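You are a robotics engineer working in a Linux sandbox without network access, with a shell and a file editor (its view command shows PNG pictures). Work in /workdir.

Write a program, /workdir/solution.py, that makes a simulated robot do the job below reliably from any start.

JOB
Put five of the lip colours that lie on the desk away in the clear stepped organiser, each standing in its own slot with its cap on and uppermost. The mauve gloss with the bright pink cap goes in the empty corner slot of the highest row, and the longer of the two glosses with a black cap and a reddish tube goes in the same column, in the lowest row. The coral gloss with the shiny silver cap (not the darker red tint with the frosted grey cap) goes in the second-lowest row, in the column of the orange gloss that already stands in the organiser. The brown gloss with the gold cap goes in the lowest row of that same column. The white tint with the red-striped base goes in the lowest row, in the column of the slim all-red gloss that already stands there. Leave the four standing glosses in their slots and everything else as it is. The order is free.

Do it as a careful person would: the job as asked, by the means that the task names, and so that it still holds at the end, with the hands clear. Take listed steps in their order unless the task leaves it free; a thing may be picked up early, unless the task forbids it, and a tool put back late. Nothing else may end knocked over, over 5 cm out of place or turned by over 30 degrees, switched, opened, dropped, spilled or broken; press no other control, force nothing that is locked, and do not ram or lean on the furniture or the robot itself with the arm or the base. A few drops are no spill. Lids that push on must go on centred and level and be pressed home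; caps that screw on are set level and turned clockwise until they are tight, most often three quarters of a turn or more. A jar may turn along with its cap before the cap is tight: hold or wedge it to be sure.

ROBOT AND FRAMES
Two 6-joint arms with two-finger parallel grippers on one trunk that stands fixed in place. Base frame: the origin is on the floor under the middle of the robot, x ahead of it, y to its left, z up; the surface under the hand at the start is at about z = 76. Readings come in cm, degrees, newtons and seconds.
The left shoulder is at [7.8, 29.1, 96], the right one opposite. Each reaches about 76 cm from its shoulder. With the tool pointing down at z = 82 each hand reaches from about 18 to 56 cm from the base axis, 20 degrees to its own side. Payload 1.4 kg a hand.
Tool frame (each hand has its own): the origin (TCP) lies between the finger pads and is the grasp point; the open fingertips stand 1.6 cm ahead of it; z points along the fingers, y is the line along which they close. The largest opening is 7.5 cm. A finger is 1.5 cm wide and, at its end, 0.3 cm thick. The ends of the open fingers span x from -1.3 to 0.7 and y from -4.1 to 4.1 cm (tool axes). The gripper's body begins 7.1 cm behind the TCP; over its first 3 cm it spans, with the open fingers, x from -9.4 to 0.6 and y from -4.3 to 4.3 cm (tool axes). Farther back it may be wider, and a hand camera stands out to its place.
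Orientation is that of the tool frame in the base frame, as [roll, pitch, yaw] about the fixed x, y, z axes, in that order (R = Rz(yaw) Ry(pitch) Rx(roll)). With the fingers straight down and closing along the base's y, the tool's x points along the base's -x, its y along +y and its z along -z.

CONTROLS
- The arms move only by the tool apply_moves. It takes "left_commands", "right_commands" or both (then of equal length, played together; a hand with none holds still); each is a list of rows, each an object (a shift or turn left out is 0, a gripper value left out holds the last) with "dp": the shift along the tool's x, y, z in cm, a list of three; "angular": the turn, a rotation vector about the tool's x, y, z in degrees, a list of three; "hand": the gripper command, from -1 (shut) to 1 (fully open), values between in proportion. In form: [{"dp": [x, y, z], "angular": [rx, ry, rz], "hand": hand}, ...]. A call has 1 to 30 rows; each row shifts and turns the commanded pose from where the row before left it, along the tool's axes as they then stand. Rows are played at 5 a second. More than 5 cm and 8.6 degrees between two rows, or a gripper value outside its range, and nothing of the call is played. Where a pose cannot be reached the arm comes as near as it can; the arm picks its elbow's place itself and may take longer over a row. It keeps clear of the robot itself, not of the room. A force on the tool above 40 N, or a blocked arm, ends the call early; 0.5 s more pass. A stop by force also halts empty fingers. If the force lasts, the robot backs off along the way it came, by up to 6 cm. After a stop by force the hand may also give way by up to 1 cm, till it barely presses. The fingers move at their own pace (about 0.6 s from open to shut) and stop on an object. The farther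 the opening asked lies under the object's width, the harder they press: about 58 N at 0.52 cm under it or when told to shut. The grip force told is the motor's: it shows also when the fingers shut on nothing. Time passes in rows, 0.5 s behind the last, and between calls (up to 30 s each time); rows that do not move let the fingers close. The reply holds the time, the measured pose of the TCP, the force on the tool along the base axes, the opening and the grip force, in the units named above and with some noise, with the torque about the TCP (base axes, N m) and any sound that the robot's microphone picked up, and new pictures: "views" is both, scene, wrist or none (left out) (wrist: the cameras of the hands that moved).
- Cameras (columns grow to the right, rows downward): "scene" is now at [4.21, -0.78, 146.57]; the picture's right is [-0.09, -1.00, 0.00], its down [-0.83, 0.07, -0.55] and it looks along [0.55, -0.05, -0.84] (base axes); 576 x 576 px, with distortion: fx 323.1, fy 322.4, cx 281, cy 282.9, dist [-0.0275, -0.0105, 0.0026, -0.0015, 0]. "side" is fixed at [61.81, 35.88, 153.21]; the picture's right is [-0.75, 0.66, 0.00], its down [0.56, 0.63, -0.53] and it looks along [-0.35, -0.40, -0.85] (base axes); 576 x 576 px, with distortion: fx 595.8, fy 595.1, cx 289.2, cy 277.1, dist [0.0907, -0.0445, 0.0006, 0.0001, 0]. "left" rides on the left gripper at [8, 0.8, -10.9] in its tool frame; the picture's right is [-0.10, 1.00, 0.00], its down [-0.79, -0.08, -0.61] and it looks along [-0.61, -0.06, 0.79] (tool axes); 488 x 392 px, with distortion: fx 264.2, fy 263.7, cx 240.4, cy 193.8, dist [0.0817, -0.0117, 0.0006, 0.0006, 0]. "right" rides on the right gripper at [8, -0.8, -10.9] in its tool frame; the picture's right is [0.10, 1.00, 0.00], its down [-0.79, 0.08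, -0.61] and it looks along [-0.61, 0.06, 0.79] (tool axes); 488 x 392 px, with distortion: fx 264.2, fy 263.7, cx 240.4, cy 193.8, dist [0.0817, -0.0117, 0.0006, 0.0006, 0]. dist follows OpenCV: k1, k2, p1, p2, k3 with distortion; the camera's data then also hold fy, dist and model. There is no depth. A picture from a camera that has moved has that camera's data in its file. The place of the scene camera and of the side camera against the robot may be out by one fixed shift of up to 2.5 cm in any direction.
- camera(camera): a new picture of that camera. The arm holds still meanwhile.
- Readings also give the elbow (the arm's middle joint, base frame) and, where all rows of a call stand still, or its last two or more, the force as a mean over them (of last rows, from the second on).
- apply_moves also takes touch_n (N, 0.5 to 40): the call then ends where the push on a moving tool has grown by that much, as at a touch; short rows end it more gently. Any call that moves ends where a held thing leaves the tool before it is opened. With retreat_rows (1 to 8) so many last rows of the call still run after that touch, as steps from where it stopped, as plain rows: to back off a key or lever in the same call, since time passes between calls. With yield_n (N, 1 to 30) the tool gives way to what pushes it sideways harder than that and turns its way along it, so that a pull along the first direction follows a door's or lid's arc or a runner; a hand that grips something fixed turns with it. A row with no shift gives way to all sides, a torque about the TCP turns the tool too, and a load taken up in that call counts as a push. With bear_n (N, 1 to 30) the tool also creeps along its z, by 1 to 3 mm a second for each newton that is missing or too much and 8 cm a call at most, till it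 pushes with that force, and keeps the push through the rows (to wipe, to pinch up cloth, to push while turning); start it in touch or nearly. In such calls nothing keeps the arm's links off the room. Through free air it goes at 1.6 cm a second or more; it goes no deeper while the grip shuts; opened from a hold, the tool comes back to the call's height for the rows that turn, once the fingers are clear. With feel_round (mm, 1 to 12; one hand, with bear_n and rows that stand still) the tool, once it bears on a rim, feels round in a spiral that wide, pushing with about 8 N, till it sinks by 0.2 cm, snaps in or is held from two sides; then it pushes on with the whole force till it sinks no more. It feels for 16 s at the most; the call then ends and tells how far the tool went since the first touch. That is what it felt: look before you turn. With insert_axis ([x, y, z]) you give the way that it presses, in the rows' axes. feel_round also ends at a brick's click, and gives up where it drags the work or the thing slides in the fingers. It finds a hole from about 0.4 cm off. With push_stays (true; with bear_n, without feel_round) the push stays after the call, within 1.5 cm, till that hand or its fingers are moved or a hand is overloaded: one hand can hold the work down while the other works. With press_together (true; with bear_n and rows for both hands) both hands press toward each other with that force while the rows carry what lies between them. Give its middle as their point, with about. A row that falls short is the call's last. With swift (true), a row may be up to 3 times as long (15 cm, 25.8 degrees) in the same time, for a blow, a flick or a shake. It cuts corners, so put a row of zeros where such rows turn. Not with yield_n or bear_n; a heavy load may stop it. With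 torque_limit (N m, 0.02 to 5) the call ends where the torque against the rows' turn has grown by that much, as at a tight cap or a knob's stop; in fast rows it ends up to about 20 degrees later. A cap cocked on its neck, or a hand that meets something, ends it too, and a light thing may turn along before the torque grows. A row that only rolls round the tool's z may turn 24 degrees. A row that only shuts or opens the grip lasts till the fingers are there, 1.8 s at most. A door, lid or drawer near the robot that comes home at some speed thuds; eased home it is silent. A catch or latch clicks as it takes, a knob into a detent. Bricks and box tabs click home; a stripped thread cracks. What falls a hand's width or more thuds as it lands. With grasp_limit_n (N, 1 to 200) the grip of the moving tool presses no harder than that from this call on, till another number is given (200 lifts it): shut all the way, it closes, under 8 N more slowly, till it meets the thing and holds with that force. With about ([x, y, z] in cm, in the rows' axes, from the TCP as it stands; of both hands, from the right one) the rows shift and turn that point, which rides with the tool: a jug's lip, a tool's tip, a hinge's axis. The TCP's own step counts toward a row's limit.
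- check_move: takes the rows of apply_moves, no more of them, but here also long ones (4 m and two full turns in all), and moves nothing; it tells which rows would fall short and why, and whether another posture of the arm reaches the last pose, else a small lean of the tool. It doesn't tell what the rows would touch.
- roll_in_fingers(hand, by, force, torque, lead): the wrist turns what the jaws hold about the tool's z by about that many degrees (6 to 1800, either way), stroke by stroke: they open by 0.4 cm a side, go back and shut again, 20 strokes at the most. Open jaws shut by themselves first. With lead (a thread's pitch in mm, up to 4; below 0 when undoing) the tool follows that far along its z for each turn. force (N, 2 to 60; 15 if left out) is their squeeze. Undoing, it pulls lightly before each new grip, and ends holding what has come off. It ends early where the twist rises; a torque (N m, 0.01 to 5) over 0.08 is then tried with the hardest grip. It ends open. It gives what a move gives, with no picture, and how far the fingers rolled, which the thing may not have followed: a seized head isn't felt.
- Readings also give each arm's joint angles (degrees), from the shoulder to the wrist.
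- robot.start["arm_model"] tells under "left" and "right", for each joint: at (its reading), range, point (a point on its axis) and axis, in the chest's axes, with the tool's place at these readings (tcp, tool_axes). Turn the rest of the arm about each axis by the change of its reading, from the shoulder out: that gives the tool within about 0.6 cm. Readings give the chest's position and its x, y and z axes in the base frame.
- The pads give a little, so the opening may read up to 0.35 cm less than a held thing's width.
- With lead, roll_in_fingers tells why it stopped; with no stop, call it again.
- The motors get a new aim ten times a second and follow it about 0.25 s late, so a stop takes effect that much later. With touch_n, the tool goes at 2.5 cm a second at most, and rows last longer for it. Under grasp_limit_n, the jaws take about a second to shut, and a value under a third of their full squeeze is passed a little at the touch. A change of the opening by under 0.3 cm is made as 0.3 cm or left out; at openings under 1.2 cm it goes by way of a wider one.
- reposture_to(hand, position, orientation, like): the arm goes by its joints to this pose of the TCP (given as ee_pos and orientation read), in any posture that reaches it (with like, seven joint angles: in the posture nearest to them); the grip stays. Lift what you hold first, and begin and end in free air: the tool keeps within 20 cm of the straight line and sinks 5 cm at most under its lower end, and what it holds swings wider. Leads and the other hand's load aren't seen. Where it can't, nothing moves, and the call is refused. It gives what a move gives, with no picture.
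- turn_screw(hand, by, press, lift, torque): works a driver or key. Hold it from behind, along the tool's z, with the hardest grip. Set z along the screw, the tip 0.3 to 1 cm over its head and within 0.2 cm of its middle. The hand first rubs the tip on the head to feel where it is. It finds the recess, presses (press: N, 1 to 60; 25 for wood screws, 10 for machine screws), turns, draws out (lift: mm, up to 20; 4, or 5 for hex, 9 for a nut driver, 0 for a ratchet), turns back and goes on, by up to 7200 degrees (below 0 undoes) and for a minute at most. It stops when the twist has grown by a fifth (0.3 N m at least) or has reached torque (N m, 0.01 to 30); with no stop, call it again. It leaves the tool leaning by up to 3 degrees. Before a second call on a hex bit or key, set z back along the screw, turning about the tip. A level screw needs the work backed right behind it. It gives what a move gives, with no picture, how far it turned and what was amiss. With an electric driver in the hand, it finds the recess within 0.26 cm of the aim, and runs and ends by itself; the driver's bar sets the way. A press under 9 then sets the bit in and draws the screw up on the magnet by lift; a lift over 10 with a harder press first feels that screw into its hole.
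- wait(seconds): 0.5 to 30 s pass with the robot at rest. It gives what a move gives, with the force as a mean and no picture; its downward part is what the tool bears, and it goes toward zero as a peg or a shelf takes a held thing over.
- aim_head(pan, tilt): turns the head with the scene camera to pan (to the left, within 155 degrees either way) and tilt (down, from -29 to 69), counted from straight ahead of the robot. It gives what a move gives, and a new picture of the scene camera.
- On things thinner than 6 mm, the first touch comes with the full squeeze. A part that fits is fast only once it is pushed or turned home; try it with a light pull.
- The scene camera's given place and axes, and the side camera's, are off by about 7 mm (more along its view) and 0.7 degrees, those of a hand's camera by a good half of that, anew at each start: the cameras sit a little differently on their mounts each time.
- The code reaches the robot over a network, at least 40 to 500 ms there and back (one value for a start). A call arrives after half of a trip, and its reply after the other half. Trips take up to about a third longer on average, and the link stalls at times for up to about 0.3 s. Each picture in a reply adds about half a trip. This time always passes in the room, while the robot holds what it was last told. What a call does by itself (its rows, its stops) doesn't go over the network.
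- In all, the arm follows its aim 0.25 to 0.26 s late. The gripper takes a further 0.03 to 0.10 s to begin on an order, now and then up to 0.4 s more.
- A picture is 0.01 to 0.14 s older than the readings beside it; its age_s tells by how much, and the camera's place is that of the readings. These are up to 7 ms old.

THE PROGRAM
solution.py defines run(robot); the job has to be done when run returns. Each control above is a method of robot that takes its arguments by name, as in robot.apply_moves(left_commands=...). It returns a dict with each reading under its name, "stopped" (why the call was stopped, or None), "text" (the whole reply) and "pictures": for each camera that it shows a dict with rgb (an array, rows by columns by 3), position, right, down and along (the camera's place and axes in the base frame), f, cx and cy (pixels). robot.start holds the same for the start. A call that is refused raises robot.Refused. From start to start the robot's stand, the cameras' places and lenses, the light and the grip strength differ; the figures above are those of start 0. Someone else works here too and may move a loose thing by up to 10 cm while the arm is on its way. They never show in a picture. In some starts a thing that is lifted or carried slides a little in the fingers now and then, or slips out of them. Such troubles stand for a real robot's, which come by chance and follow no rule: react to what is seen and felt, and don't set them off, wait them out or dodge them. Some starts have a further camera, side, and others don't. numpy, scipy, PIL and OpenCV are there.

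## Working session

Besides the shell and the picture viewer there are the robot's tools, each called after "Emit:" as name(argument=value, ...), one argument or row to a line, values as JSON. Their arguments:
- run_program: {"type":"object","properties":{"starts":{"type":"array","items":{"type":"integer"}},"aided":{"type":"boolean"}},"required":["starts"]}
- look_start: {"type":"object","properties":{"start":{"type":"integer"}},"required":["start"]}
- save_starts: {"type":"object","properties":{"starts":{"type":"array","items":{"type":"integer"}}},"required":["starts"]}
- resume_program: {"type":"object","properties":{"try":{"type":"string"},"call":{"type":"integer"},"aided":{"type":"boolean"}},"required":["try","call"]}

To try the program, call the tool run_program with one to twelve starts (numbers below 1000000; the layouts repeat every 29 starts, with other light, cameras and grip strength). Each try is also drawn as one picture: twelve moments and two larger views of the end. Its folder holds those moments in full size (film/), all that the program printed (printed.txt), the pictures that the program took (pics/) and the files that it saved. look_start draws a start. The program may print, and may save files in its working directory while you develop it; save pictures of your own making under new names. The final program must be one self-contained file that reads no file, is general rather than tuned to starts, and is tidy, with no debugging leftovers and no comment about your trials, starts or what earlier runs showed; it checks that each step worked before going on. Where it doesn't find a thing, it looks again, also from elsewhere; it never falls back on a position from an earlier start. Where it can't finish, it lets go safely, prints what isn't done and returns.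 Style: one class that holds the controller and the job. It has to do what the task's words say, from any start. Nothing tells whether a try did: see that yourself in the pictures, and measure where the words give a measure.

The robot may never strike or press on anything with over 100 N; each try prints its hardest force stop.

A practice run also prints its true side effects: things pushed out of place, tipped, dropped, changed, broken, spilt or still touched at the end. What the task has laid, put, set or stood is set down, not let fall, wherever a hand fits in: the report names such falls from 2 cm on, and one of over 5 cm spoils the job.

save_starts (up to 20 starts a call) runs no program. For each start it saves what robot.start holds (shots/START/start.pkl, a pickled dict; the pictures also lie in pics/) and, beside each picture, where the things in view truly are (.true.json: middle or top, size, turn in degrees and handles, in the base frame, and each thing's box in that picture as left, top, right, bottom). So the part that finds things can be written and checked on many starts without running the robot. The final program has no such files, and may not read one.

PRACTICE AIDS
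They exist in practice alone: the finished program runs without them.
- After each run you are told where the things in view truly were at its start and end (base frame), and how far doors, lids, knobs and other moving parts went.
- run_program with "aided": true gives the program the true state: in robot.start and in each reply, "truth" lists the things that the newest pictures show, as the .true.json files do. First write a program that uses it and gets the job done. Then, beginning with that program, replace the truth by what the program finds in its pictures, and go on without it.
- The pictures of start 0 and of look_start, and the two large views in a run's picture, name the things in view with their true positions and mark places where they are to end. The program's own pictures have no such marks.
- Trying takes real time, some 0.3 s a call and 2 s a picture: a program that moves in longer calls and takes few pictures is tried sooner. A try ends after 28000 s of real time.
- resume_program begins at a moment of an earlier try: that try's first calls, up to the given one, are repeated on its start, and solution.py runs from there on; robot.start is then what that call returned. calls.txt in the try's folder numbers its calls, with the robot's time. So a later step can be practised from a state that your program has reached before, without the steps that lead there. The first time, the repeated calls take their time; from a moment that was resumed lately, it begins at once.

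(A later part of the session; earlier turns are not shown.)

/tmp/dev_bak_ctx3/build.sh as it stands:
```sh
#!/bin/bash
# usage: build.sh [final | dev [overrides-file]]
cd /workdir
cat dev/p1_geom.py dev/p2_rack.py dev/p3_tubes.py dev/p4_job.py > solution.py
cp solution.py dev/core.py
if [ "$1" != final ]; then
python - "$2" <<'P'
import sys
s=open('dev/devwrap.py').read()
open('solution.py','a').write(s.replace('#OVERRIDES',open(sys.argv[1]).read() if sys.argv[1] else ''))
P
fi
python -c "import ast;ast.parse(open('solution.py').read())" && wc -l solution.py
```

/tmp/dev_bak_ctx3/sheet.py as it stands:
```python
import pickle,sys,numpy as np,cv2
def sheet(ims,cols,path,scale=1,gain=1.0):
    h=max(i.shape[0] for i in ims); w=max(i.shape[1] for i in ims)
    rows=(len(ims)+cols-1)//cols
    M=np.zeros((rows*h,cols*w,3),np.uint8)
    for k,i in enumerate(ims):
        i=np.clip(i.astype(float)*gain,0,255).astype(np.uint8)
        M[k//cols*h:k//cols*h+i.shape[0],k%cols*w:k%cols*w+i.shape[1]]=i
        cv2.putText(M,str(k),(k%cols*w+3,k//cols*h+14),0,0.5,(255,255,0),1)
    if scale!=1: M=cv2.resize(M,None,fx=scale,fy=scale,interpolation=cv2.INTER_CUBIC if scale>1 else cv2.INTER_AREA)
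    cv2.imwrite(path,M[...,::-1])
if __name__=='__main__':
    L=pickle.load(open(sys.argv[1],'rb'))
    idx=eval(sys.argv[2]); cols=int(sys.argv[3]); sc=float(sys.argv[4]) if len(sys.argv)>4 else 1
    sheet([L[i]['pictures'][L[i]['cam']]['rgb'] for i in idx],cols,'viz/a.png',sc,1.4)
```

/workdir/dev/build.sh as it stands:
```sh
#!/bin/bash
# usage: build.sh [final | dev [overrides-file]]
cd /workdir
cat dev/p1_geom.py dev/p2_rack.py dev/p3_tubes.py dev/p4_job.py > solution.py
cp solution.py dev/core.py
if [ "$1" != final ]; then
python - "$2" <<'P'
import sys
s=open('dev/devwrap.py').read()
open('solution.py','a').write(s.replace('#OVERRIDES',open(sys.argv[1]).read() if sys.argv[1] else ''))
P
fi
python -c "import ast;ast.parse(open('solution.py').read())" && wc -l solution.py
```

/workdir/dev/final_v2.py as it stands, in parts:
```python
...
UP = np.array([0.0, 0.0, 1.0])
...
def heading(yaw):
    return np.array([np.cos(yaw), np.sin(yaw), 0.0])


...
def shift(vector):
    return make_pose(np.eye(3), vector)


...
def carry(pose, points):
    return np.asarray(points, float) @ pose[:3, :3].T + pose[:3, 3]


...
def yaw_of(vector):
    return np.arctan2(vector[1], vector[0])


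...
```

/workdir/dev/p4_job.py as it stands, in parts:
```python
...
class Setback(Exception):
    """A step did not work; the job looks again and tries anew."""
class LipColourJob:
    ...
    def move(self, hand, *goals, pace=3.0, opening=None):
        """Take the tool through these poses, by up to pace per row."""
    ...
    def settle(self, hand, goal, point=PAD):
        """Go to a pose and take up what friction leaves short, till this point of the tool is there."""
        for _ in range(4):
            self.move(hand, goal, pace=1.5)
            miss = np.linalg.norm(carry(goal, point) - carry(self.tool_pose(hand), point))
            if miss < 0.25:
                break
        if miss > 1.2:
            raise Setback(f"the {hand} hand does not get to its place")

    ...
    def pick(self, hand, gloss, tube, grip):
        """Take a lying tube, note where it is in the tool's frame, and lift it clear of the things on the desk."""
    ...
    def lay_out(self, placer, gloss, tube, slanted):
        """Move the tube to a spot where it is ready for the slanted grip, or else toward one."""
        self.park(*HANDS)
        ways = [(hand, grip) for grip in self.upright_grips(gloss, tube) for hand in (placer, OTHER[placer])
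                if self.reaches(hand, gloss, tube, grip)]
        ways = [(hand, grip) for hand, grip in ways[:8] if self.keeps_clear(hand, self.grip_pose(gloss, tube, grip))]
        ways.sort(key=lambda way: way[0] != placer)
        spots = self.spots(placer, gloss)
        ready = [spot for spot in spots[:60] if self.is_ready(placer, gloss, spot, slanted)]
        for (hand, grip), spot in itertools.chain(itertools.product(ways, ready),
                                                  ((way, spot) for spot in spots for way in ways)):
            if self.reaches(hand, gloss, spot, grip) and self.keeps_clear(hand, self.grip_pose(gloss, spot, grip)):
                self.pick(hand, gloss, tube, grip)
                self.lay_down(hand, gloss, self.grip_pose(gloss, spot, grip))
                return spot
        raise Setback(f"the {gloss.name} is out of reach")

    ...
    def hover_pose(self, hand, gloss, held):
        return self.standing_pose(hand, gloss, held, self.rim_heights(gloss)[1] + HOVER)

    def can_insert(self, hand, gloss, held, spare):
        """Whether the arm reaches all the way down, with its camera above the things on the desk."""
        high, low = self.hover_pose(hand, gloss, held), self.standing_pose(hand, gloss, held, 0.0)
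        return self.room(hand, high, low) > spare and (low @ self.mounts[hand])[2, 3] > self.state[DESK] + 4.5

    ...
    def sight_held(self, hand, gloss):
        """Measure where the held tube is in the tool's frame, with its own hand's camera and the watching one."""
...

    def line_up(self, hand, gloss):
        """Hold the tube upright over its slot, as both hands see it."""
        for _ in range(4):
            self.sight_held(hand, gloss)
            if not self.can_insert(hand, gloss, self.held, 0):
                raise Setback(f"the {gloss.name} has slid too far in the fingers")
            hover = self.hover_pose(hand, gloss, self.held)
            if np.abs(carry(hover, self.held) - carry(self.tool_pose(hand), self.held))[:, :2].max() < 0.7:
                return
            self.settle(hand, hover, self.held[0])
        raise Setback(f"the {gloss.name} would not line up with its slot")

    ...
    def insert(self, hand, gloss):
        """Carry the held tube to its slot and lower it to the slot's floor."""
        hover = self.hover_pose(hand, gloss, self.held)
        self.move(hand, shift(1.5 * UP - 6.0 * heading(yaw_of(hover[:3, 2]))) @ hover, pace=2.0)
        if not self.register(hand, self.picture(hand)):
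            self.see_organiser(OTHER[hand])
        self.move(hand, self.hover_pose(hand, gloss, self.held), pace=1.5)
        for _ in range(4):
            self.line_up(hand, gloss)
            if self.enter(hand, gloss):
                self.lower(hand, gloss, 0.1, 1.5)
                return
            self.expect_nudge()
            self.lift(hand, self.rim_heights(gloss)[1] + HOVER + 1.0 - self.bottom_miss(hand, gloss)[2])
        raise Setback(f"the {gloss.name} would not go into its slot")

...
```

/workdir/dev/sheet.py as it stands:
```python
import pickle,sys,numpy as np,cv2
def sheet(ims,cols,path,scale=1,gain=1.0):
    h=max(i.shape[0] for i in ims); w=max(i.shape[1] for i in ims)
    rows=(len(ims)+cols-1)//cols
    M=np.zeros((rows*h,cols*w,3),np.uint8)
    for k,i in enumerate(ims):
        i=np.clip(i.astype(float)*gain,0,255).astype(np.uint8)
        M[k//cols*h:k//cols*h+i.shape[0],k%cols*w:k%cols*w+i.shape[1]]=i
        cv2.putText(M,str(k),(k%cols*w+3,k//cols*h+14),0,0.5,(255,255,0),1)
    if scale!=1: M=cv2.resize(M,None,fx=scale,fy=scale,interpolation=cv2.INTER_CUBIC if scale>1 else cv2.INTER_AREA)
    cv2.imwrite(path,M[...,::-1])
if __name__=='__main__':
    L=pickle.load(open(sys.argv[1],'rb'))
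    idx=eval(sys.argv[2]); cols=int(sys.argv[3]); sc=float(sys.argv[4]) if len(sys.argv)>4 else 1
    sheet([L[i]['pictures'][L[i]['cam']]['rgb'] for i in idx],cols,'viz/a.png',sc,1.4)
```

View /workdir/viz/a.png

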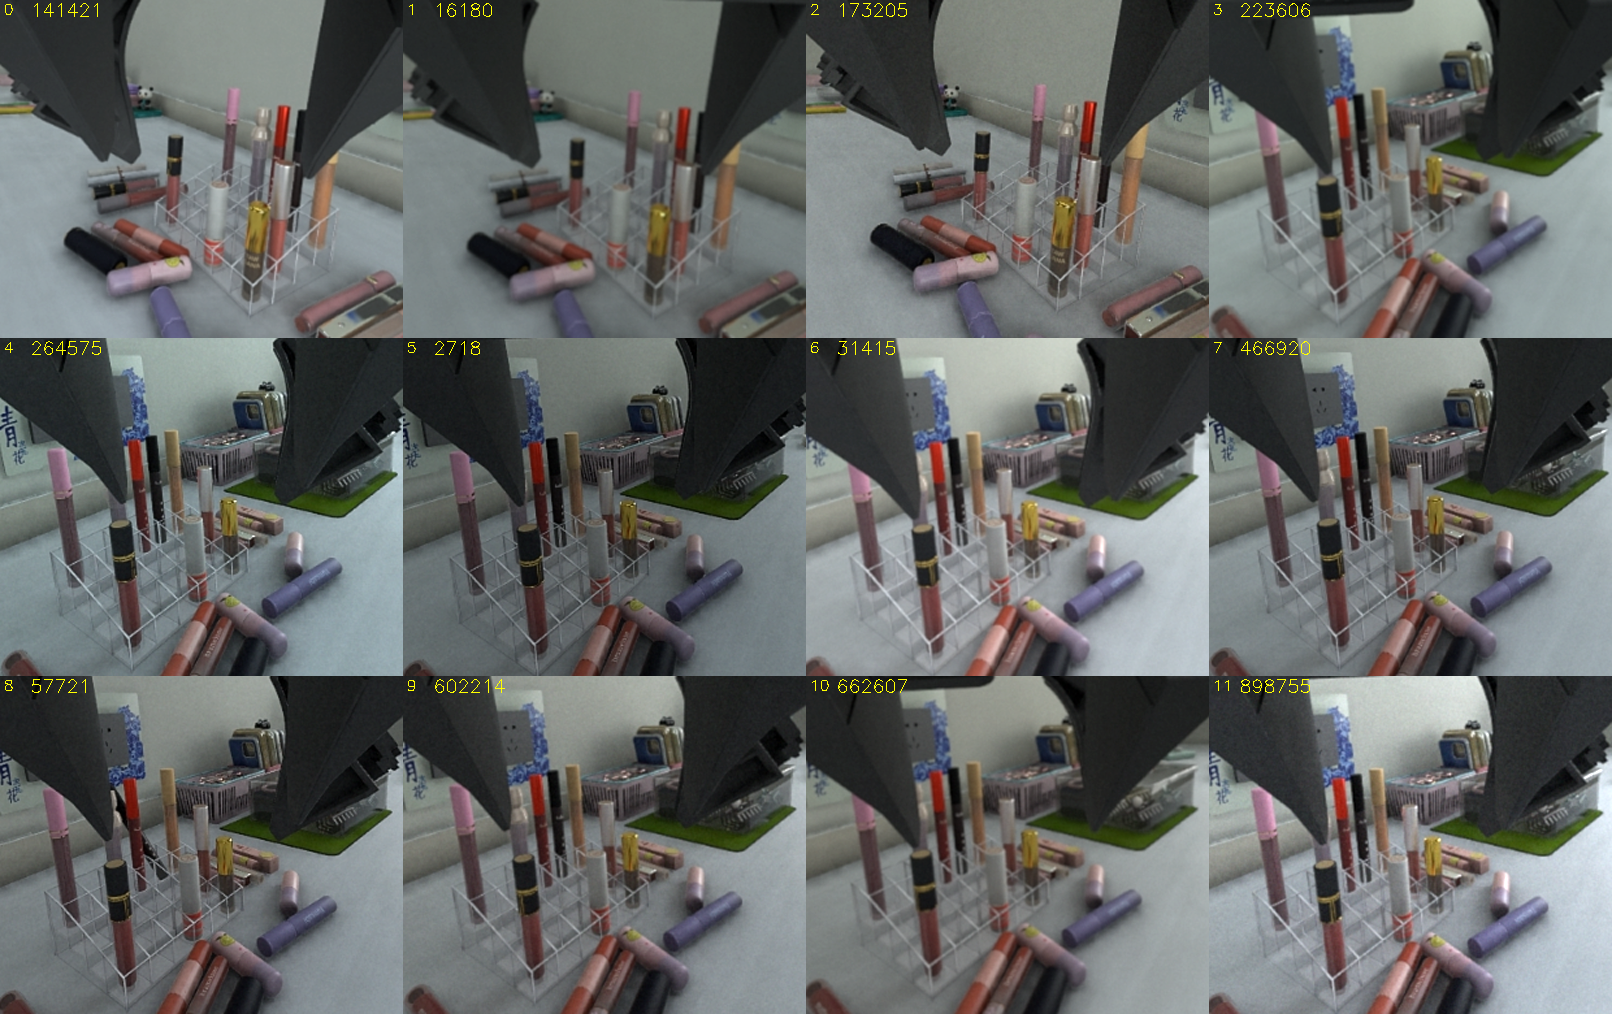

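```bash
cd /workdir && python - <<'E'
import sys,glob,json,os; sys.path.insert(0,'dev')
from sheet import sheet
import cv2,numpy as np
d='runs/027_start57721/pics/'
P=sorted(os.path.basename(p) for p in glob.glob(d+'*.png')); i=P.index('323_left.png'); print(P[i-12:i+10])
names=[P[i-4],P[i-1],P[i],P[i+1],P[i+4],P[-1]]; print(names)
ims=[cv2.resize(cv2.imread(d+n)[::-1,::-1,::-1][40:392,40:450],None,fx=1.5,fy=1.5,interpolation=cv2.INTER_CUBIC) for n in names]
ims2=[cv2.resize(cv2.imread('runs/027_start602214/pics/'+n)[::-1,::-1,::-1][40:392,40:450],None,fx=1.5,fy=1.5,interpolation=cv2.INTER_CUBIC) for n in ('475_left.png','477_right.png')]
sheet(ims+ims2,3,'viz/a.png',1,1.5)
E
```

```text
['243_scene.png', '255_right.png', '258_right.png', '278_left.png', '281_right.png', '284_right.png', '297_left.png', '300_scene.png', '303_left.png', '306_right.png', '309_right.png', '320_right.png', '323_left.png', '325_right.png', '327_left.png', '329_right.png', '348_left.png', '350_scene.png', '353_left.png', '356_right.png', '359_right.png', '369_right.png']
['303_left.png', '320_right.png', '323_left.png', '325_right.png', '348_left.png', '599_left.png']
```

View /workdir/viz/a.png

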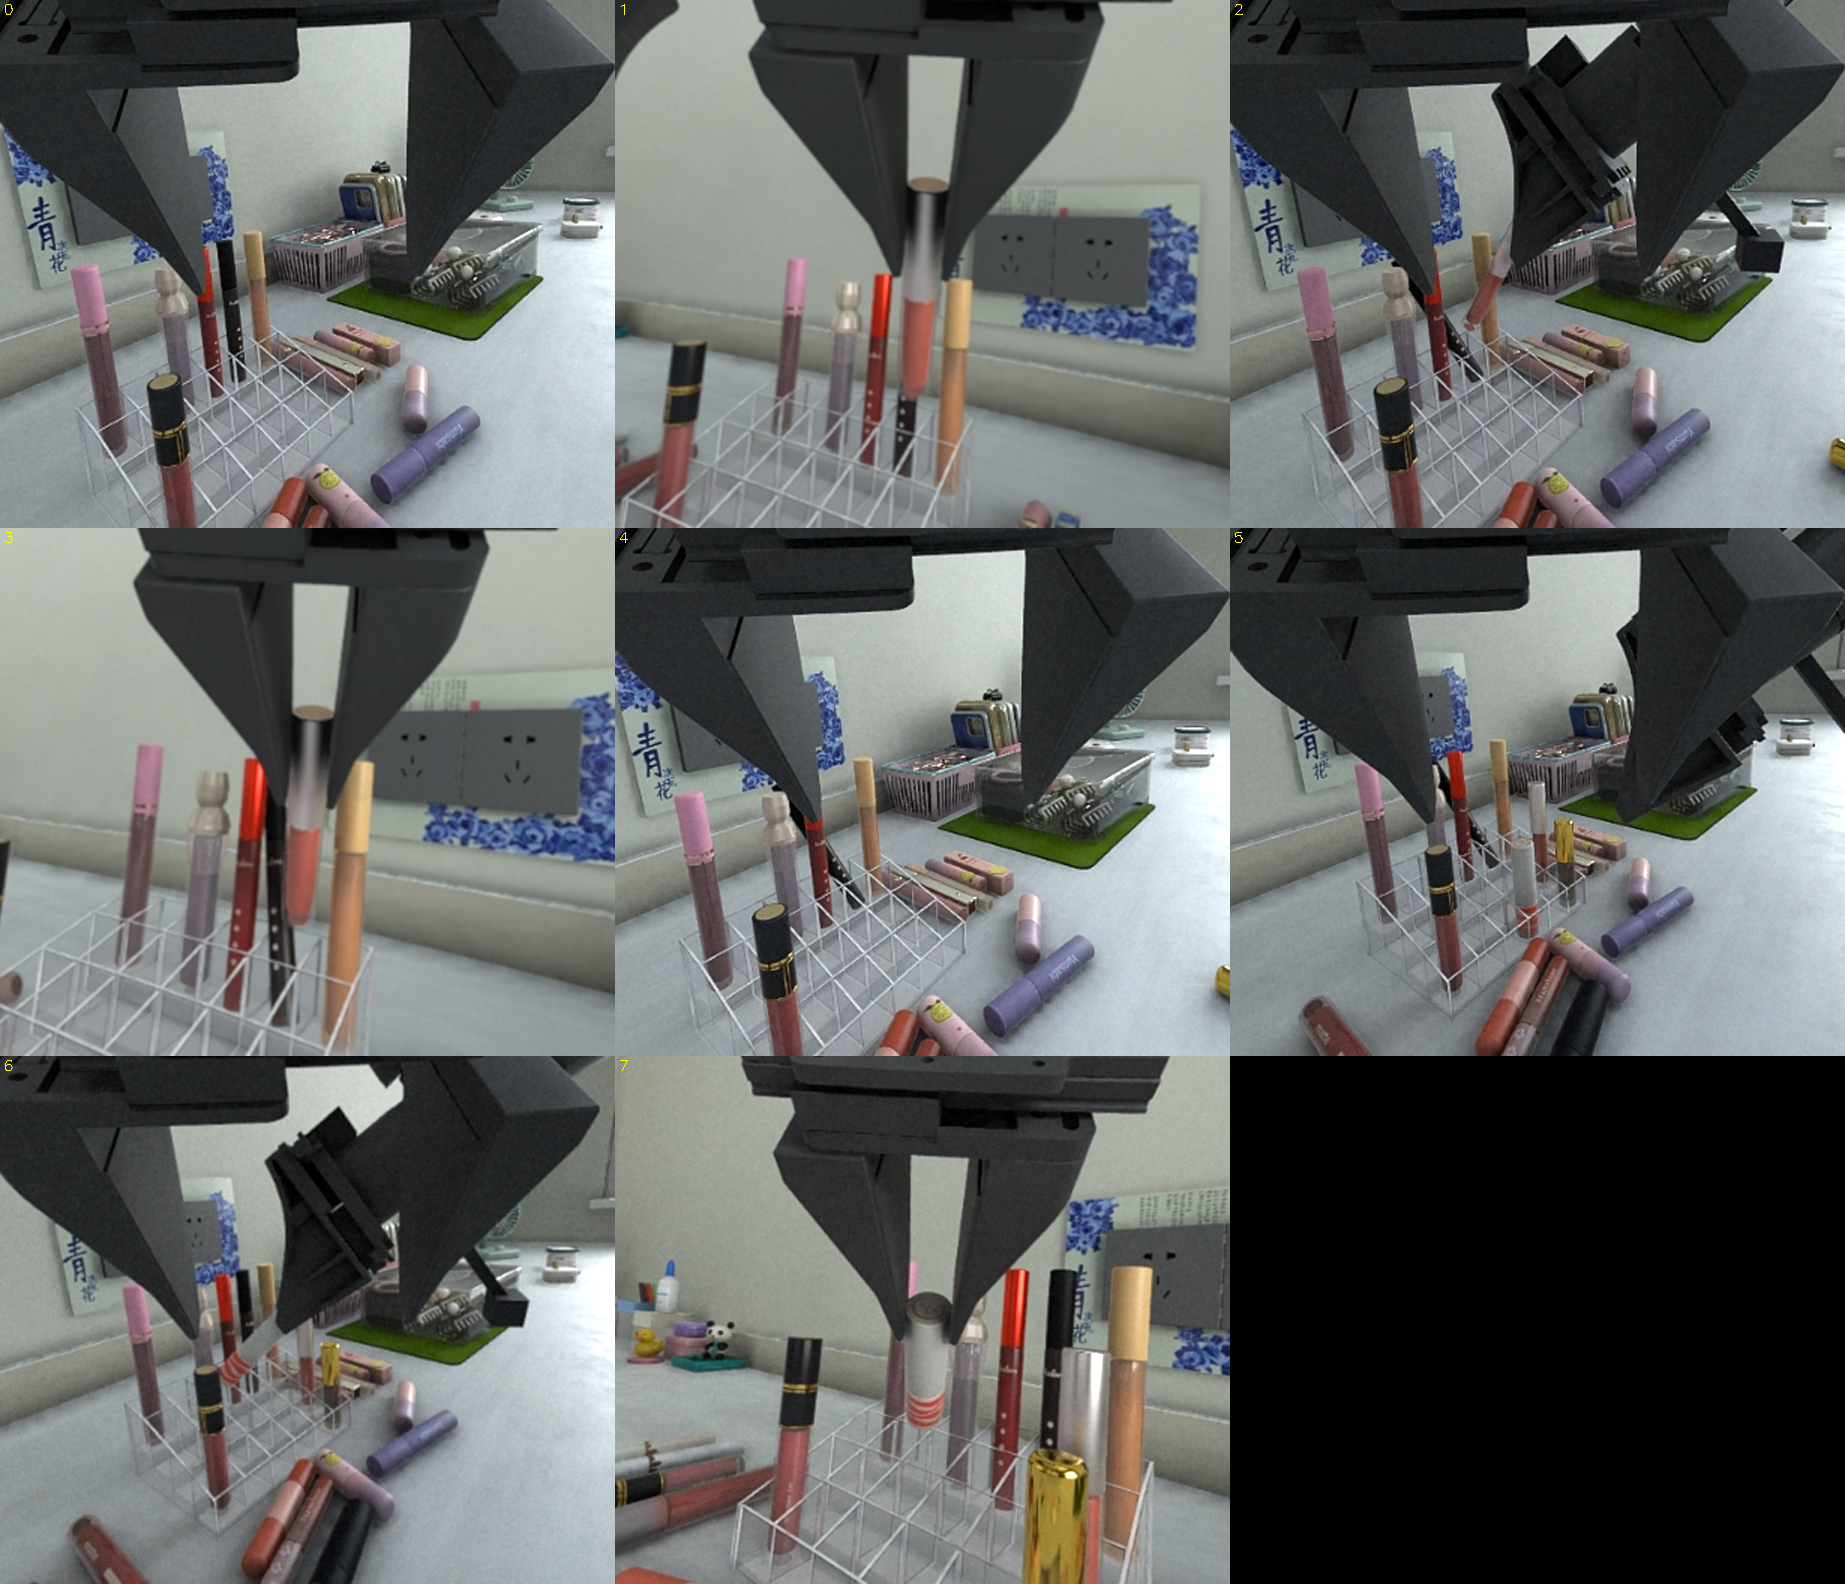

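```bash
cd /workdir && python - <<'E'
p='dev/p4_job.py'; s=open(p).read()
old=s[s.index('    def line_up('):s.index('            if np.abs(carry(hover, self.held)')]
new='''    def sighted_hover(self, hand, gloss):
        """Tool pose over the slot for the tube as it is now seen to sit in the fingers."""
        self.sight_held(hand, gloss)
        if not self.can_insert(hand, gloss, self.held, 0):
            raise Setback(f"the {gloss.name} has slid too far in the fingers")
        return self.hover_pose(hand, gloss, self.held)

    def approach(self, hand, gloss):
        """Carry the tube over its slot, with a look at it before it comes near the glosses that stand there."""
        hover = self.hover_pose(hand, gloss, self.held)
        short_of = shift(1.5 * UP - 6.0 * heading(yaw_of(hover[:3, 2])))
        self.move(hand, short_of @ hover, pace=2.0)
        hover = self.sighted_hover(hand, gloss)
        self.move(hand, short_of @ hover, hover, pace=1.5)

    def line_up(self, hand, gloss):
        """Hold the tube upright over its slot, as both hands see it."""
        for _ in range(4):
            hover = self.sighted_hover(hand, gloss)
'''
s=s.replace(old,new)
old=s[s.index('        """Carry the held tube to its slot and lower it'):s.index('        for _ in range(4):\n            self.line_up')]
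s=s.replace(old,'''        """Lower the held tube from over its slot to the slot's floor."""\n''')
s=s.replace('''        self.pick(hand, gloss, tube, grip)
        self.insert(hand, gloss)''','''        self.pick(hand, gloss, tube, grip)
        self.approach(hand, gloss)
        self.insert(hand, gloss)''')
open(p,'w').write(s)
E
diff <(sed -n '/^class Setback/,$p' dev/final_v2.py) <(sed -n '/^class Setback/,$p' dev/p4_job.py); dev/build.sh dev
```

```text
519a520,534
>     def sighted_hover(self, hand, gloss):
>         """Tool pose over the slot for the tube as it is now seen to sit in the fingers."""
>         self.sight_held(hand, gloss)
>         if not self.can_insert(hand, gloss, self.held, 0):
>             raise Setback(f"the {gloss.name} has slid too far in the fingers")
>         return self.hover_pose(hand, gloss, self.held)
> 
>     def approach(self, hand, gloss):
>         """Carry the tube over its slot, with a look at it before it comes near the glosses that stand there."""
>         hover = self.hover_pose(hand, gloss, self.held)
>         short_of = shift(1.5 * UP - 6.0 * heading(yaw_of(hover[:3, 2])))
>         self.move(hand, short_of @ hover, pace=2.0)
>         hover = self.sighted_hover(hand, gloss)
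>         self.move(hand, short_of @ hover, hover, pace=1.5)
> 
523,526c538
<             self.sight_held(hand, gloss)
<             if not self.can_insert(hand, gloss, self.held, 0):
<                 raise Setback(f"the {gloss.name} has slid too far in the fingers")
<             hover = self.hover_pose(hand, gloss, self.held)
---
>             hover = self.sighted_hover(hand, gloss)
551,556c563
<         """Carry the held tube to its slot and lower it to the slot's floor."""
<         hover = self.hover_pose(hand, gloss, self.held)
<         self.move(hand, shift(1.5 * UP - 6.0 * heading(yaw_of(hover[:3, 2]))) @ hover, pace=2.0)
<         if not self.register(hand, self.picture(hand)):
<             self.see_organiser(OTHER[hand])
<         self.move(hand, self.hover_pose(hand, gloss, self.held), pace=1.5)
---
>         """Lower the held tube from over its slot to the slot's floor."""
599a607
>         self.approach(hand, gloss)
1447 solution.py
```

Emit:
run_program(
  starts=[57721,602214,898755,264575,29,31],
  aided=true,
)

```text
start 57721: the program ran to its end; ended at 783 s after 471 calls; force stops 0; side effects: none; picture: runs/028_start57721/film.png
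truly, at the start (base frame, cm): pink-cap lip gloss middle [37.6, 11.0, 76.7], turned -90.0 degrees; back row first slot top [68.6, 2.5, 78.7], turned -91.0 degrees; silver-cap lip gloss middle [36.2, -13.0, 76.8], turned -90.0 degrees; second row sixth slot top [63.3, -9.9, 77.1], turned -91.0 degrees; long red black-cap lip gloss middle [36.4, 3.0, 76.8], turned -90.0 degrees; front row first slot top [61.1, 2.7, 76.3], turned -91.0 degrees; red-striped lip tint middle [36.8, -5.0, 76.9], turned -90.0 degrees; front row fourth slot top [60.9, -4.8, 76.3], turned -91.0 degrees; gold-cap lip gloss middle [37.6, -21.0, 76.8], turned -90.0 degrees; front row sixth slot top [60.8, -9.8, 76.3], turned -91.0 degrees; gold-cap lip gloss cap middle [39.8, -21.0, 76.8], turned -90.0 degrees; silver-cap lip gloss cap middle [38.9, -13.0, 76.8], turned -90.0 degrees; pink-cap lip gloss cap middle [40.5, 11.0, 76.7], turned -90.0 degrees; long red black-cap lip gloss cap middle [38.9, 3.0, 76.8], turned -90.0 degrees; red-striped lip tint cap middle [39.7, -5.0, 76.9], turned -90.0 degrees; black lipstick middle [51.8, 3.5, 77.0], turned -166.0 degrees
truly, at the end (base frame, cm): pink-cap lip gloss middle [68.7, 2.4, 83.3], turned -114.0 degrees; back row first slot top [68.6, 2.5, 78.7], turned -91.0 degrees; silver-cap lip gloss middle [63.3, -9.8, 80.3], turned -58.0 degrees; second row sixth slot top [63.3, -9.9, 77.1], turned -91.0 degrees; long red black-cap lip gloss middle [61.2, 2.7, 79.7], turned -111.0 degrees; front row first slot top [61.1, 2.7, 76.3], turned -91.0 degrees; red-striped lip tint middle [60.9, -4.8, 78.1], turned -67.0 degrees; front row fourth slot top [60.9, -4.8, 76.3], turned -91.0 degrees; gold-cap lip gloss middle [60.8, -9.7, 78.9], turned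 -34.0 degrees; front row sixth slot top [60.8, -9.8, 76.3], turned -91.0 degrees; maroon hair claw middle [58.1, -39.1, 78.8], turned -98.0 degrees; teal hair claw middle [56.8, -50.9, 78.7], turned -86.0 degrees; maroon hair claw jaw middle [60.1, -39.4, 78.1], turned to -0.0 degrees (shut 0.0, open 50.0); teal hair claw jaw middle [58.8, -50.7, 78.0], turned to -0.0 degrees (shut 0.0, open 50.0); clear box lid middle [64.4, -45.2, 83.8], turned -96.0 degrees
truly, parts that move: teal hair claw jaw turns from 0 (shut) to 50 (open) degrees: -0 at the start, -0 to -0 on the way, -0 at the end; maroon hair claw jaw turns from 0 (shut) to 50 (open) degrees: -0 at the start, -0 to -0 on the way, -0 at the end
All five lip colours stand in their slots.

start 602214: the program ran to its end; ended at 676 s after 495 calls; force stops 0; side effects: none; picture: runs/028_start602214/film.png
truly, at the start (base frame, cm): pink-cap lip gloss middle [32.6, 16.0, 76.7], turned -90.0 degrees; back row first slot top [63.6, 7.5, 78.7], turned -91.0 degrees; silver-cap lip gloss middle [31.2, -8.0, 76.8], turned -90.0 degrees; second row sixth slot top [58.3, -4.9, 77.1], turned -91.0 degrees; long red black-cap lip gloss middle [31.4, 8.0, 76.8], turned -90.0 degrees; front row first slot top [56.1, 7.7, 76.3], turned -91.0 degrees; red-striped lip tint middle [31.8, 0.0, 76.9], turned -90.0 degrees; front row fourth slot top [55.9, 0.2, 76.3], turned -91.0 degrees; gold-cap lip gloss middle [32.6, -16.0, 76.8], turned -90.0 degrees; front row sixth slot top [55.8, -4.8, 76.3], turned -91.0 degrees; gold-cap lip gloss cap middle [34.8, -16.0, 76.8], turned -90.0 degrees; long red black-cap lip gloss cap middle [33.9, 8.0, 76.8], turned -90.0 degrees; pink-cap lip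 gloss cap middle [35.5, 16.0, 76.7], turned -90.0 degrees; silver-cap lip gloss cap middle [33.9, -8.0, 76.8], turned -90.0 degrees; red-striped lip tint cap middle [34.7, 0.0, 76.9], turned -90.0 degrees; black lipstick middle [46.8, 8.5, 77.0], turned -166.0 degrees
truly, at the end (base frame, cm): pink-cap lip gloss middle [63.6, 7.5, 83.3], turned -110.0 degrees; back row first slot top [63.6, 7.5, 78.7], turned -91.0 degrees; silver-cap lip gloss middle [58.4, -4.7, 80.3], turned -6.0 degrees; second row sixth slot top [58.3, -4.9, 77.1], turned -91.0 degrees; long red black-cap lip gloss middle [56.1, 7.8, 79.7], turned -113.0 degrees; front row first slot top [56.1, 7.7, 76.3], turned -91.0 degrees; red-striped lip tint middle [56.0, 0.2, 78.1], turned -53.0 degrees; front row fourth slot top [55.9, 0.2, 76.3], turned -91.0 degrees; gold-cap lip gloss middle [55.7, -4.8, 78.9], turned -51.0 degrees; front row sixth slot top [55.8, -4.8, 76.3], turned -91.0 degrees; teal hair claw middle [51.8, -45.9, 78.7], turned -86.0 degrees; maroon hair claw middle [53.1, -34.1, 78.8], turned -98.0 degrees; teal hair claw jaw middle [53.8, -45.7, 78.0], turned to -0.0 degrees (shut 0.0, open 50.0); maroon hair claw jaw middle [55.1, -34.4, 78.1], turned to -0.0 degrees (shut 0.0, open 50.0); clear box lid middle [59.4, -40.2, 83.8], turned -96.0 degrees; cream hair claw middle [57.9, -43.0, 78.8], turned -102.0 degrees
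truly, parts that move: teal hair claw jaw turns from 0 (shut) to 50 (open) degrees: -0 at the start, -0 to -0 on the way, -0 at the end; maroon hair claw jaw turns from 0 (shut) to 50 (open) degrees: -0 at the start, -0 to -0 on the way, -0 at the end
Setback: the right arm stopped in row 7 (right hand): the held thing left the tool; the commanded pose is now the measured one.
All five lip colours stand in their slots.

start 898755: the program ran to its end; ended at 629 s after 465 calls; force stops 0; side effects: none; picture: runs/028_start898755/film.png
truly, at the start (base frame, cm): pink-cap lip gloss middle [37.6, 11.0, 76.7], turned -90.0 degrees; back row first slot top [68.6, 2.5, 78.7], turned -91.0 degrees; silver-cap lip gloss middle [36.2, -13.0, 76.8], turned -90.0 degrees; second row sixth slot top [63.3, -9.9, 77.1], turned -91.0 degrees; long red black-cap lip gloss middle [36.4, 3.0, 76.8], turned -90.0 degrees; front row first slot top [61.1, 2.7, 76.3], turned -91.0 degrees; red-striped lip tint middle [36.8, -5.0, 76.9], turned -90.0 degrees; front row fourth slot top [60.9, -4.8, 76.3], turned -91.0 degrees; gold-cap lip gloss middle [37.6, -21.0, 76.8], turned -90.0 degrees; front row sixth slot top [60.8, -9.8, 76.3], turned -91.0 degrees; gold-cap lip gloss cap middle [39.8, -21.0, 76.8], turned -90.0 degrees; silver-cap lip gloss cap middle [38.9, -13.0, 76.8], turned -90.0 degrees; red-striped lip tint cap middle [39.7, -5.0, 76.9], turned -90.0 degrees; purple lip cream middle [53.1, -12.3, 76.8], turned -13.0 degrees; lilac-cap lip gloss cap middle [56.1, -14.9, 76.9], turned 22.0 degrees; lilac-cap lip gloss middle [56.9, -16.7, 76.9], turned 22.0 degrees
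truly, at the end (base frame, cm): pink-cap lip gloss middle [68.8, 2.5, 83.3], turned -113.0 degrees; back row first slot top [68.6, 2.5, 78.7], turned -91.0 degrees; silver-cap lip gloss middle [63.4, -9.8, 80.3], turned 36.0 degrees; second row sixth slot top [63.3, -9.9, 77.1], turned -91.0 degrees; long red black-cap lip gloss middle [61.1, 2.7, 79.7], turned -147.0 degrees; front row first slot top [61.1, 2.7, 76.3], turned -91.0 degrees; red-striped lip tint middle [60.9, -4.8, 78.1], turned 31.0 degrees; front row fourth slot top [60.9, -4.8, 76.3], turned -91.0 degrees; gold-cap lip gloss middle [60.6, -9.8, 78.9], turned -13.0 degrees; front row sixth slot top [60.8, -9.8, 76.3], turned -91.0 degrees; maroon hair claw middle [58.1, -39.1, 78.8], turned -98.0 degrees; teal hair claw middle [56.8, -50.9, 78.7], turned -86.0 degrees; maroon hair claw jaw middle [60.1, -39.4, 78.1], turned to -0.0 degrees (shut 0.0, open 50.0); teal hair claw jaw middle [58.8, -50.7, 78.0], turned to -0.0 degrees (shut 0.0, open 50.0); clear box lid middle [64.4, -45.2, 83.8], turned -96.0 degrees
truly, parts that move: maroon hair claw jaw turns from 0 (shut) to 50 (open) degrees: -0 at the start, -0 to -0 on the way, -0 at the end; teal hair claw jaw turns from 0 (shut) to 50 (open) degrees: -0 at the start, -0 to -0 on the way, -0 at the end
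All five lip colours stand in their slots.

start 264575: the program ran to its end; ended at 866 s after 533 calls; force stops 0; side effects: none; picture: runs/028_start264575/film.png
truly, at the start (base frame, cm): pink-cap lip gloss middle [42.6, 16.0, 76.7], turned -90.0 degrees; back row first slot top [73.6, 7.5, 78.7], turned -91.0 degrees; silver-cap lip gloss middle [41.2, -8.0, 76.8], turned -90.0 degrees; second row sixth slot top [68.3, -4.9, 77.1], turned -91.0 degrees; long red black-cap lip gloss middle [41.4, 8.0, 76.8], turned -90.0 degrees; front row first slot top [66.1, 7.7, 76.3], turned -91.0 degrees; red-striped lip tint middle [41.8, 0.0, 76.9], turned -90.0 degrees; front row fourth slot top [65.9, 0.2, 76.3], turned -91.0 degrees; gold-cap lip gloss middle [42.6, -16.0, 76.8], turned -90.0 degrees; front row sixth slot top [65.8, -4.8, 76.3], turned -91.0 degrees; long red black-cap lip gloss cap middle [43.9, 8.0, 76.8], turned -90.0 degrees; gold-cap lip gloss cap middle [44.8, -16.0, 76.8], turned -90.0 degrees; silver-cap lip gloss cap middle [43.9, -8.0, 76.8], turned -90.0 degrees; pink-cap lip gloss cap middle [45.5, 16.0, 76.7], turned -90.0 degrees; red-striped lip tint cap middle [44.7, 0.0, 76.9], turned -90.0 degrees; black lipstick middle [56.8, 8.5, 77.0], turned -166.0 degrees
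truly, at the end (base frame, cm): pink-cap lip gloss middle [73.8, 7.5, 83.3], turned 173.0 degrees; back row first slot top [73.6, 7.5, 78.7], turned -91.0 degrees; silver-cap lip gloss middle [68.4, -4.8, 80.3], turned -62.0 degrees; second row sixth slot top [68.3, -4.9, 77.1], turned -91.0 degrees; long red black-cap lip gloss middle [66.1, 7.7, 79.7], turned -99.0 degrees; front row first slot top [66.1, 7.7, 76.3], turned -91.0 degrees; red-striped lip tint middle [66.0, 0.2, 78.1], turned -22.0 degrees; front row fourth slot top [65.9, 0.2, 76.3], turned -91.0 degrees; gold-cap lip gloss middle [65.7, -4.8, 78.9], turned -7.0 degrees; front row sixth slot top [65.8, -4.8, 76.3], turned -91.0 degrees; teal hair claw middle [61.8, -45.9, 78.7], turned -86.0 degrees
truly, parts that move: maroon hair claw jaw turns from 0 (shut) to 50 (open) degrees: -0 at the start, -0 to -0 on the way, -0 at the end
Setback: the long gloss with the black cap has slid too far in the fingers.
Setback: the left hand felt nothing below it.
All five lip colours stand in their slots.

start 29: the program ran to its end; ended at 734 s after 463 calls; force stops 0; side effects: none; picture: runs/028_start29/film.png
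truly, at the start (base frame, cm): pink-cap lip gloss middle [32.6, 16.0, 76.7], turned -90.0 degrees; back row first slot top [63.6, 7.6, 78.7], turned -91.0 degrees; silver-cap lip gloss middle [31.2, -8.0, 76.8], turned -90.0 degrees; second row sixth slot top [58.3, -4.8, 77.1], turned -91.0 degrees; long red black-cap lip gloss middle [31.4, 8.0, 76.8], turned -90.0 degrees; front row first slot top [56.1, 7.7, 76.3], turned -91.0 degrees; red-striped lip tint middle [31.8, 0.0, 76.9], turned -90.0 degrees; front row fourth slot top [55.9, 0.2, 76.3], turned -91.0 degrees; gold-cap lip gloss middle [32.6, -16.0, 76.8], turned -90.0 degrees; front row sixth slot top [55.8, -4.8, 76.3], turned -91.0 degrees; long red black-cap lip gloss cap middle [33.9, 8.0, 76.8], turned -90.0 degrees; pink-cap lip gloss cap middle [35.5, 16.0, 76.7], turned -90.0 degrees; red-striped lip tint cap middle [34.7, 0.0, 76.9], turned -90.0 degrees; black lipstick middle [46.8, 8.5, 77.0], turned -166.0 degrees; gold-cap lip gloss cap middle [34.8, -16.0, 76.8], turned -90.0 degrees; black lipstick cap middle [47.5, 5.4, 77.0], turned -166.0 degrees
truly, at the end (base frame, cm): pink-cap lip gloss middle [63.5, 7.6, 83.3], turned -112.0 degrees; back row first slot top [63.6, 7.6, 78.7], turned -91.0 degrees; silver-cap lip gloss middle [58.4, -4.7, 80.3], turned -20.0 degrees; second row sixth slot top [58.3, -4.8, 77.1], turned -91.0 degrees; long red black-cap lip gloss middle [56.2, 7.7, 79.7], turned -113.0 degrees; front row first slot top [56.1, 7.7, 76.3], turned -91.0 degrees; red-striped lip tint middle [55.9, 0.2, 78.1], turned -47.0 degrees; front row fourth slot top [55.9, 0.2, 76.3], turned -91.0 degrees; gold-cap lip gloss middle [55.8, -4.7, 78.9], turned -64.0 degrees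; front row sixth slot top [55.8, -4.8, 76.3], turned -91.0 degrees; teal hair claw middle [51.8, -45.9, 78.7], turned -86.0 degrees; maroon hair claw middle [53.1, -34.1, 78.8], turned -98.0 degrees; teal hair claw jaw middle [53.8, -45.7, 78.0], turned to -0.0 degrees (shut 0.0, open 50.0); maroon hair claw jaw middle [55.1, -34.4, 78.1], turned to -0.0 degrees (shut 0.0, open 50.0); clear box lid middle [59.4, -40.2, 83.8], turned -96.0 degrees; cream hair claw middle [57.9, -43.0, 78.8], turned -102.0 degrees
truly, parts that move: teal hair claw jaw turns from 0 (shut) to 50 (open) degrees: -0 at the start, -0 to -0 on the way, -0 at the end; maroon hair claw jaw turns from 0 (shut) to 50 (open) degrees: -0 at the start, -0 to -0 on the way, -0 at the end
All five lip colours stand in their slots.

start 31: the program ran to its end; ended at 728 s after 529 calls; force stops 0; side effects: none; picture: runs/028_start31/film.png
truly, at the start (base frame, cm): pink-cap lip gloss middle [37.6, 21.0, 76.7], turned -90.0 degrees; back row first slot top [68.6, 12.6, 78.7], turned -91.0 degrees; silver-cap lip gloss middle [36.2, -3.0, 76.8], turned -90.0 degrees; second row sixth slot top [63.3, 0.2, 77.1], turned -91.0 degrees; long red black-cap lip gloss middle [36.4, 13.0, 76.8], turned -90.0 degrees; front row first slot top [61.1, 12.7, 76.3], turned -91.0 degrees; red-striped lip tint middle [36.8, 5.0, 76.9], turned -90.0 degrees; front row fourth slot top [60.9, 5.2, 76.3], turned -91.0 degrees; gold-cap lip gloss middle [37.6, -11.0, 76.8], turned -90.0 degrees; front row sixth slot top [60.8, 0.2, 76.3], turned -91.0 degrees; long red black-cap lip gloss cap middle [38.9, 13.0, 76.8], turned -90.0 degrees; silver-cap lip gloss cap middle [38.9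, -3.0, 76.8], turned -90.0 degrees; red-striped lip tint cap middle [39.7, 5.0, 76.9], turned -90.0 degrees; gold-cap lip gloss cap middle [39.8, -11.0, 76.8], turned -90.0 degrees; pink-cap lip gloss cap middle [40.5, 21.0, 76.7], turned -90.0 degrees; black lipstick middle [51.8, 13.5, 77.0], turned -166.0 degrees
truly, at the end (base frame, cm): pink-cap lip gloss middle [68.7, 12.5, 83.3], turned -102.0 degrees; back row first slot top [68.6, 12.6, 78.7], turned -91.0 degrees; silver-cap lip gloss middle [63.2, 0.2, 80.3], turned -46.0 degrees; second row sixth slot top [63.3, 0.2, 77.1], turned -91.0 degrees; long red black-cap lip gloss middle [61.3, 12.7, 79.7], turned -116.0 degrees; front row first slot top [61.1, 12.7, 76.3], turned -91.0 degrees; red-striped lip tint middle [60.9, 5.3, 78.1], turned -115.0 degrees; front row fourth slot top [60.9, 5.2, 76.3], turned -91.0 degrees; gold-cap lip gloss middle [60.8, 0.2, 78.9], turned -63.0 degrees; front row sixth slot top [60.8, 0.2, 76.3], turned -91.0 degrees; teal hair claw middle [56.8, -40.9, 78.7], turned -86.0 degrees; teal hair claw jaw middle [58.8, -40.7, 78.0], turned to -0.0 degrees (shut 0.0, open 50.0); maroon hair claw middle [58.1, -29.1, 78.8], turned -98.0 degrees; maroon hair claw jaw middle [60.1, -29.4, 78.1], turned to -0.0 degrees (shut 0.0, open 50.0); clear box lid middle [64.4, -35.2, 83.8], turned -96.0 degrees
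truly, parts that move: teal hair claw jaw turns from 0 (shut) to 50 (open) degrees: -0 at the start, -0 to -0 on the way, -0 at the end; maroon hair claw jaw turns from 0 (shut) to 50 (open) degrees: -0 at the start, -0 to -0 on the way, -0 at the end
Setback: the right arm stopped in row 8 (right hand): the held thing left the tool; the commanded pose is now the measured one.
Setback: the right arm stopped in row 7 (right hand): the held thing left the tool; the commanded pose is now the measured one.
All five lip colours stand in their slots.
```

```bash
cd /workdir; python dev/marg.py 028 | cut -c1-170; L=runs/028_start264575/log.txt; n=$(grep -n '!!!!!' $L | head -1 | cut -d: -f1); sed -n "$((n-1)),$((n+32))p" $L | sed -e 's/ rack \[.*//' | cut -c1-190
```

```text
028_start264575 survey 0.43 (err 1.5) down 0.48 (err 0.8) held [0.31 0.32] err 0.34 slot 0.07 rim 0.18 share 0.49 regfail 3 F 15 lowF 1
      the long gloss with the black cap has slid too far in the fingers #181
      the left hand felt nothing below it #194
028_start29 survey 0.49 (err 0.3) down 0.52 (err 0.7) held [0.35 0.28] err 0.17 slot 0.43 rim 0.18 share 0.58 regfail 1 F 10 lowF 0
028_start31 survey 0.32 (err 0.7) down 0.53 (err 1.9) held [0.31 0.27] err 0.30 slot 0.05 rim 0.14 share 0.60 regfail 1 F 11 lowF 0
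      the right arm stopped in row 8 (right hand): the held thing left the tool; the commanded pose is
      the right arm stopped in row 7 (right hand): the held thing left the tool; the commanded pose is
028_start57721 survey 0.41 (err 2.2) down 0.52 (err 0.9) held [0.32 0.31] err 0.18 slot 0.45 rim 0.14 share 0.55 regfail 2 F 12 lowF 0
028_start602214 survey 0.50 (err 0.4) down 0.52 (err 0.7) held [0.3  0.28] err 0.24 slot 0.09 rim 0.17 share 0.50 regfail 1 F 7 lowF 0
      the right arm stopped in row 7 (right hand): the held thing left the tool; the commanded pose is
028_start898755 survey 0.47 (err 1.7) down 0.49 (err 0.9) held [0.32 0.28] err 0.19 slot 0.44 rim 0.11 share 0.58 regfail 1 F 10 lowF 0

!!!!! setback the long gloss with the black cap has slid too far in the fingers #181
#182 t297 l n8  [54.17, 12.03, 92.93] F [3.5, -1.0, -1.2] o 1.51 40.5  
#183 t301 l n16  [32.79, 29.01, 84.24] F [0.1, -1.0, 0.8] o 1.51 40.6  
#184 t302 l n2 {'grasp_limit_n': 9} [32.76, 28.88, 84.27] F [1.6, 0.5, 0.2] o 1.54 12.0  
#185 t304 l n2  [32.04, 28.77, 84.41] F [-0.9, -0.5, 1.4] o 1.54 12.3  
#186 t305 l n2  [31.9, 28.84, 83.46] F [-0.6, -0.7, 1.1] o 1.54 12.5  
#187 t306 l n2  [31.87, 28.92, 83.09] F [1.2, 0.2, 0.7] o 1.54 12.6  
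#188 t307 l n2  [31.95, 28.86, 83.06] F [2.2, -0.4, -1.8] o 1.54 12.9  
  settled [-0.14 -0.03 -0.16] [-0.19  0.32 -0.17]
#189 t311 l n14 {'bear_n': 2} [32.06, 28.76, 81.42] F [1.3, 0.9, 2.0] o 1.54 12.4  
#190 t313 l n6 {'bear_n': 2} [32.08, 28.73, 80.74] F [-0.4, 0.4, 2.8] o 1.54 12.8  
#191 t315 l n6 {'bear_n': 2} [32.08, 28.73, 80.1] F [1.2, -0.1, 2.9] o 1.54 12.1  
#192 t317 l n6 {'bear_n': 2} [32.07, 28.72, 79.21] F [-0.8, 0.3, 4.1] o 1.57 13.1  
#193 t319 l n6 {'bear_n': 2} [32.03, 28.74, 78.5] F [-0.5, -0.5, 3.2] o 1.54 12.8  
#194 t321 l n6 {'bear_n': 2} [32.01, 28.75, 78.25] F [-1.5, 1.0, 5.3] o 1.54 12.6  

!!!!! setback the left hand felt nothing below it #194
#195 t323 l n6  [31.85, 28.66, 82.77] F [0.5, 0.0, -1.3] o 1.54 12.3  
#196 t324 l n2  [32.04, 28.85, 83.94] F [-0.4, 0.3, -1.6] o 1.54 13.1  
#197 t325 l n2 {'grasp_limit_n': 9} [32.05, 28.85, 83.95] F [0.4, 0.1, -1.9] o 1.54 12.6  
#198 t326 l n2  [32.13, 28.91, 84.56] F [0.3, -0.3, -3.0] o 1.54 12.7  
#199 t328 l n2  [32.44, 29.0, 83.98] F [0.7, 0.2, 1.3] o 1.54 12.5  
#200 t329 l n2  [31.98, 28.85, 83.15] F [2.3, 1.1, -0.2] o 1.54 13.1  
  settled [-0.1  -0.03 -0.07] [-0.21  0.03 -0.02]
#201 t332 l n14 {'bear_n': 2} [31.98, 28.86, 78.87] F [-0.9, 0.8, 1.8] o 1.54 12.6  
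#202 t334 l n6 {'bear_n': 2} [31.81, 28.73, 78.24] F [-1.4, -0.1, 5.1] o 1.54 12.4  
#203 t336 l n6 {'bear_n': 2} [31.81, 28.71, 78.24] F [-1.6, -0.3, 5.8] o 1.54 11.9  
  touch: tips at [76.93 76.92 76.28 76.27] desk 75.98
#204 t338 l n2  [31.93, 28.81, 77.99] F [-2.2, 0.3, 4.7] o 2.64 0.2  
#205 t340 l n5  [31.51, 28.67, 82.86] F [0.6, -0.3, -1.9] o 2.64 0.0  
#206 t341 l n2  [31.59, 28.75, 82.89] F [-0.2, -0.4, -2.2] o 7.45 0.1  
#207 t344 l n10  [22.48, 39.35, 98.39] F [1.6, 0.8, 0.5] o 7.45 0.1  
#208 t345 r n2  [55.87, -2.55, 93.41] F [-5.2, -2.7, -2.4] o 7.51 0.1  
```

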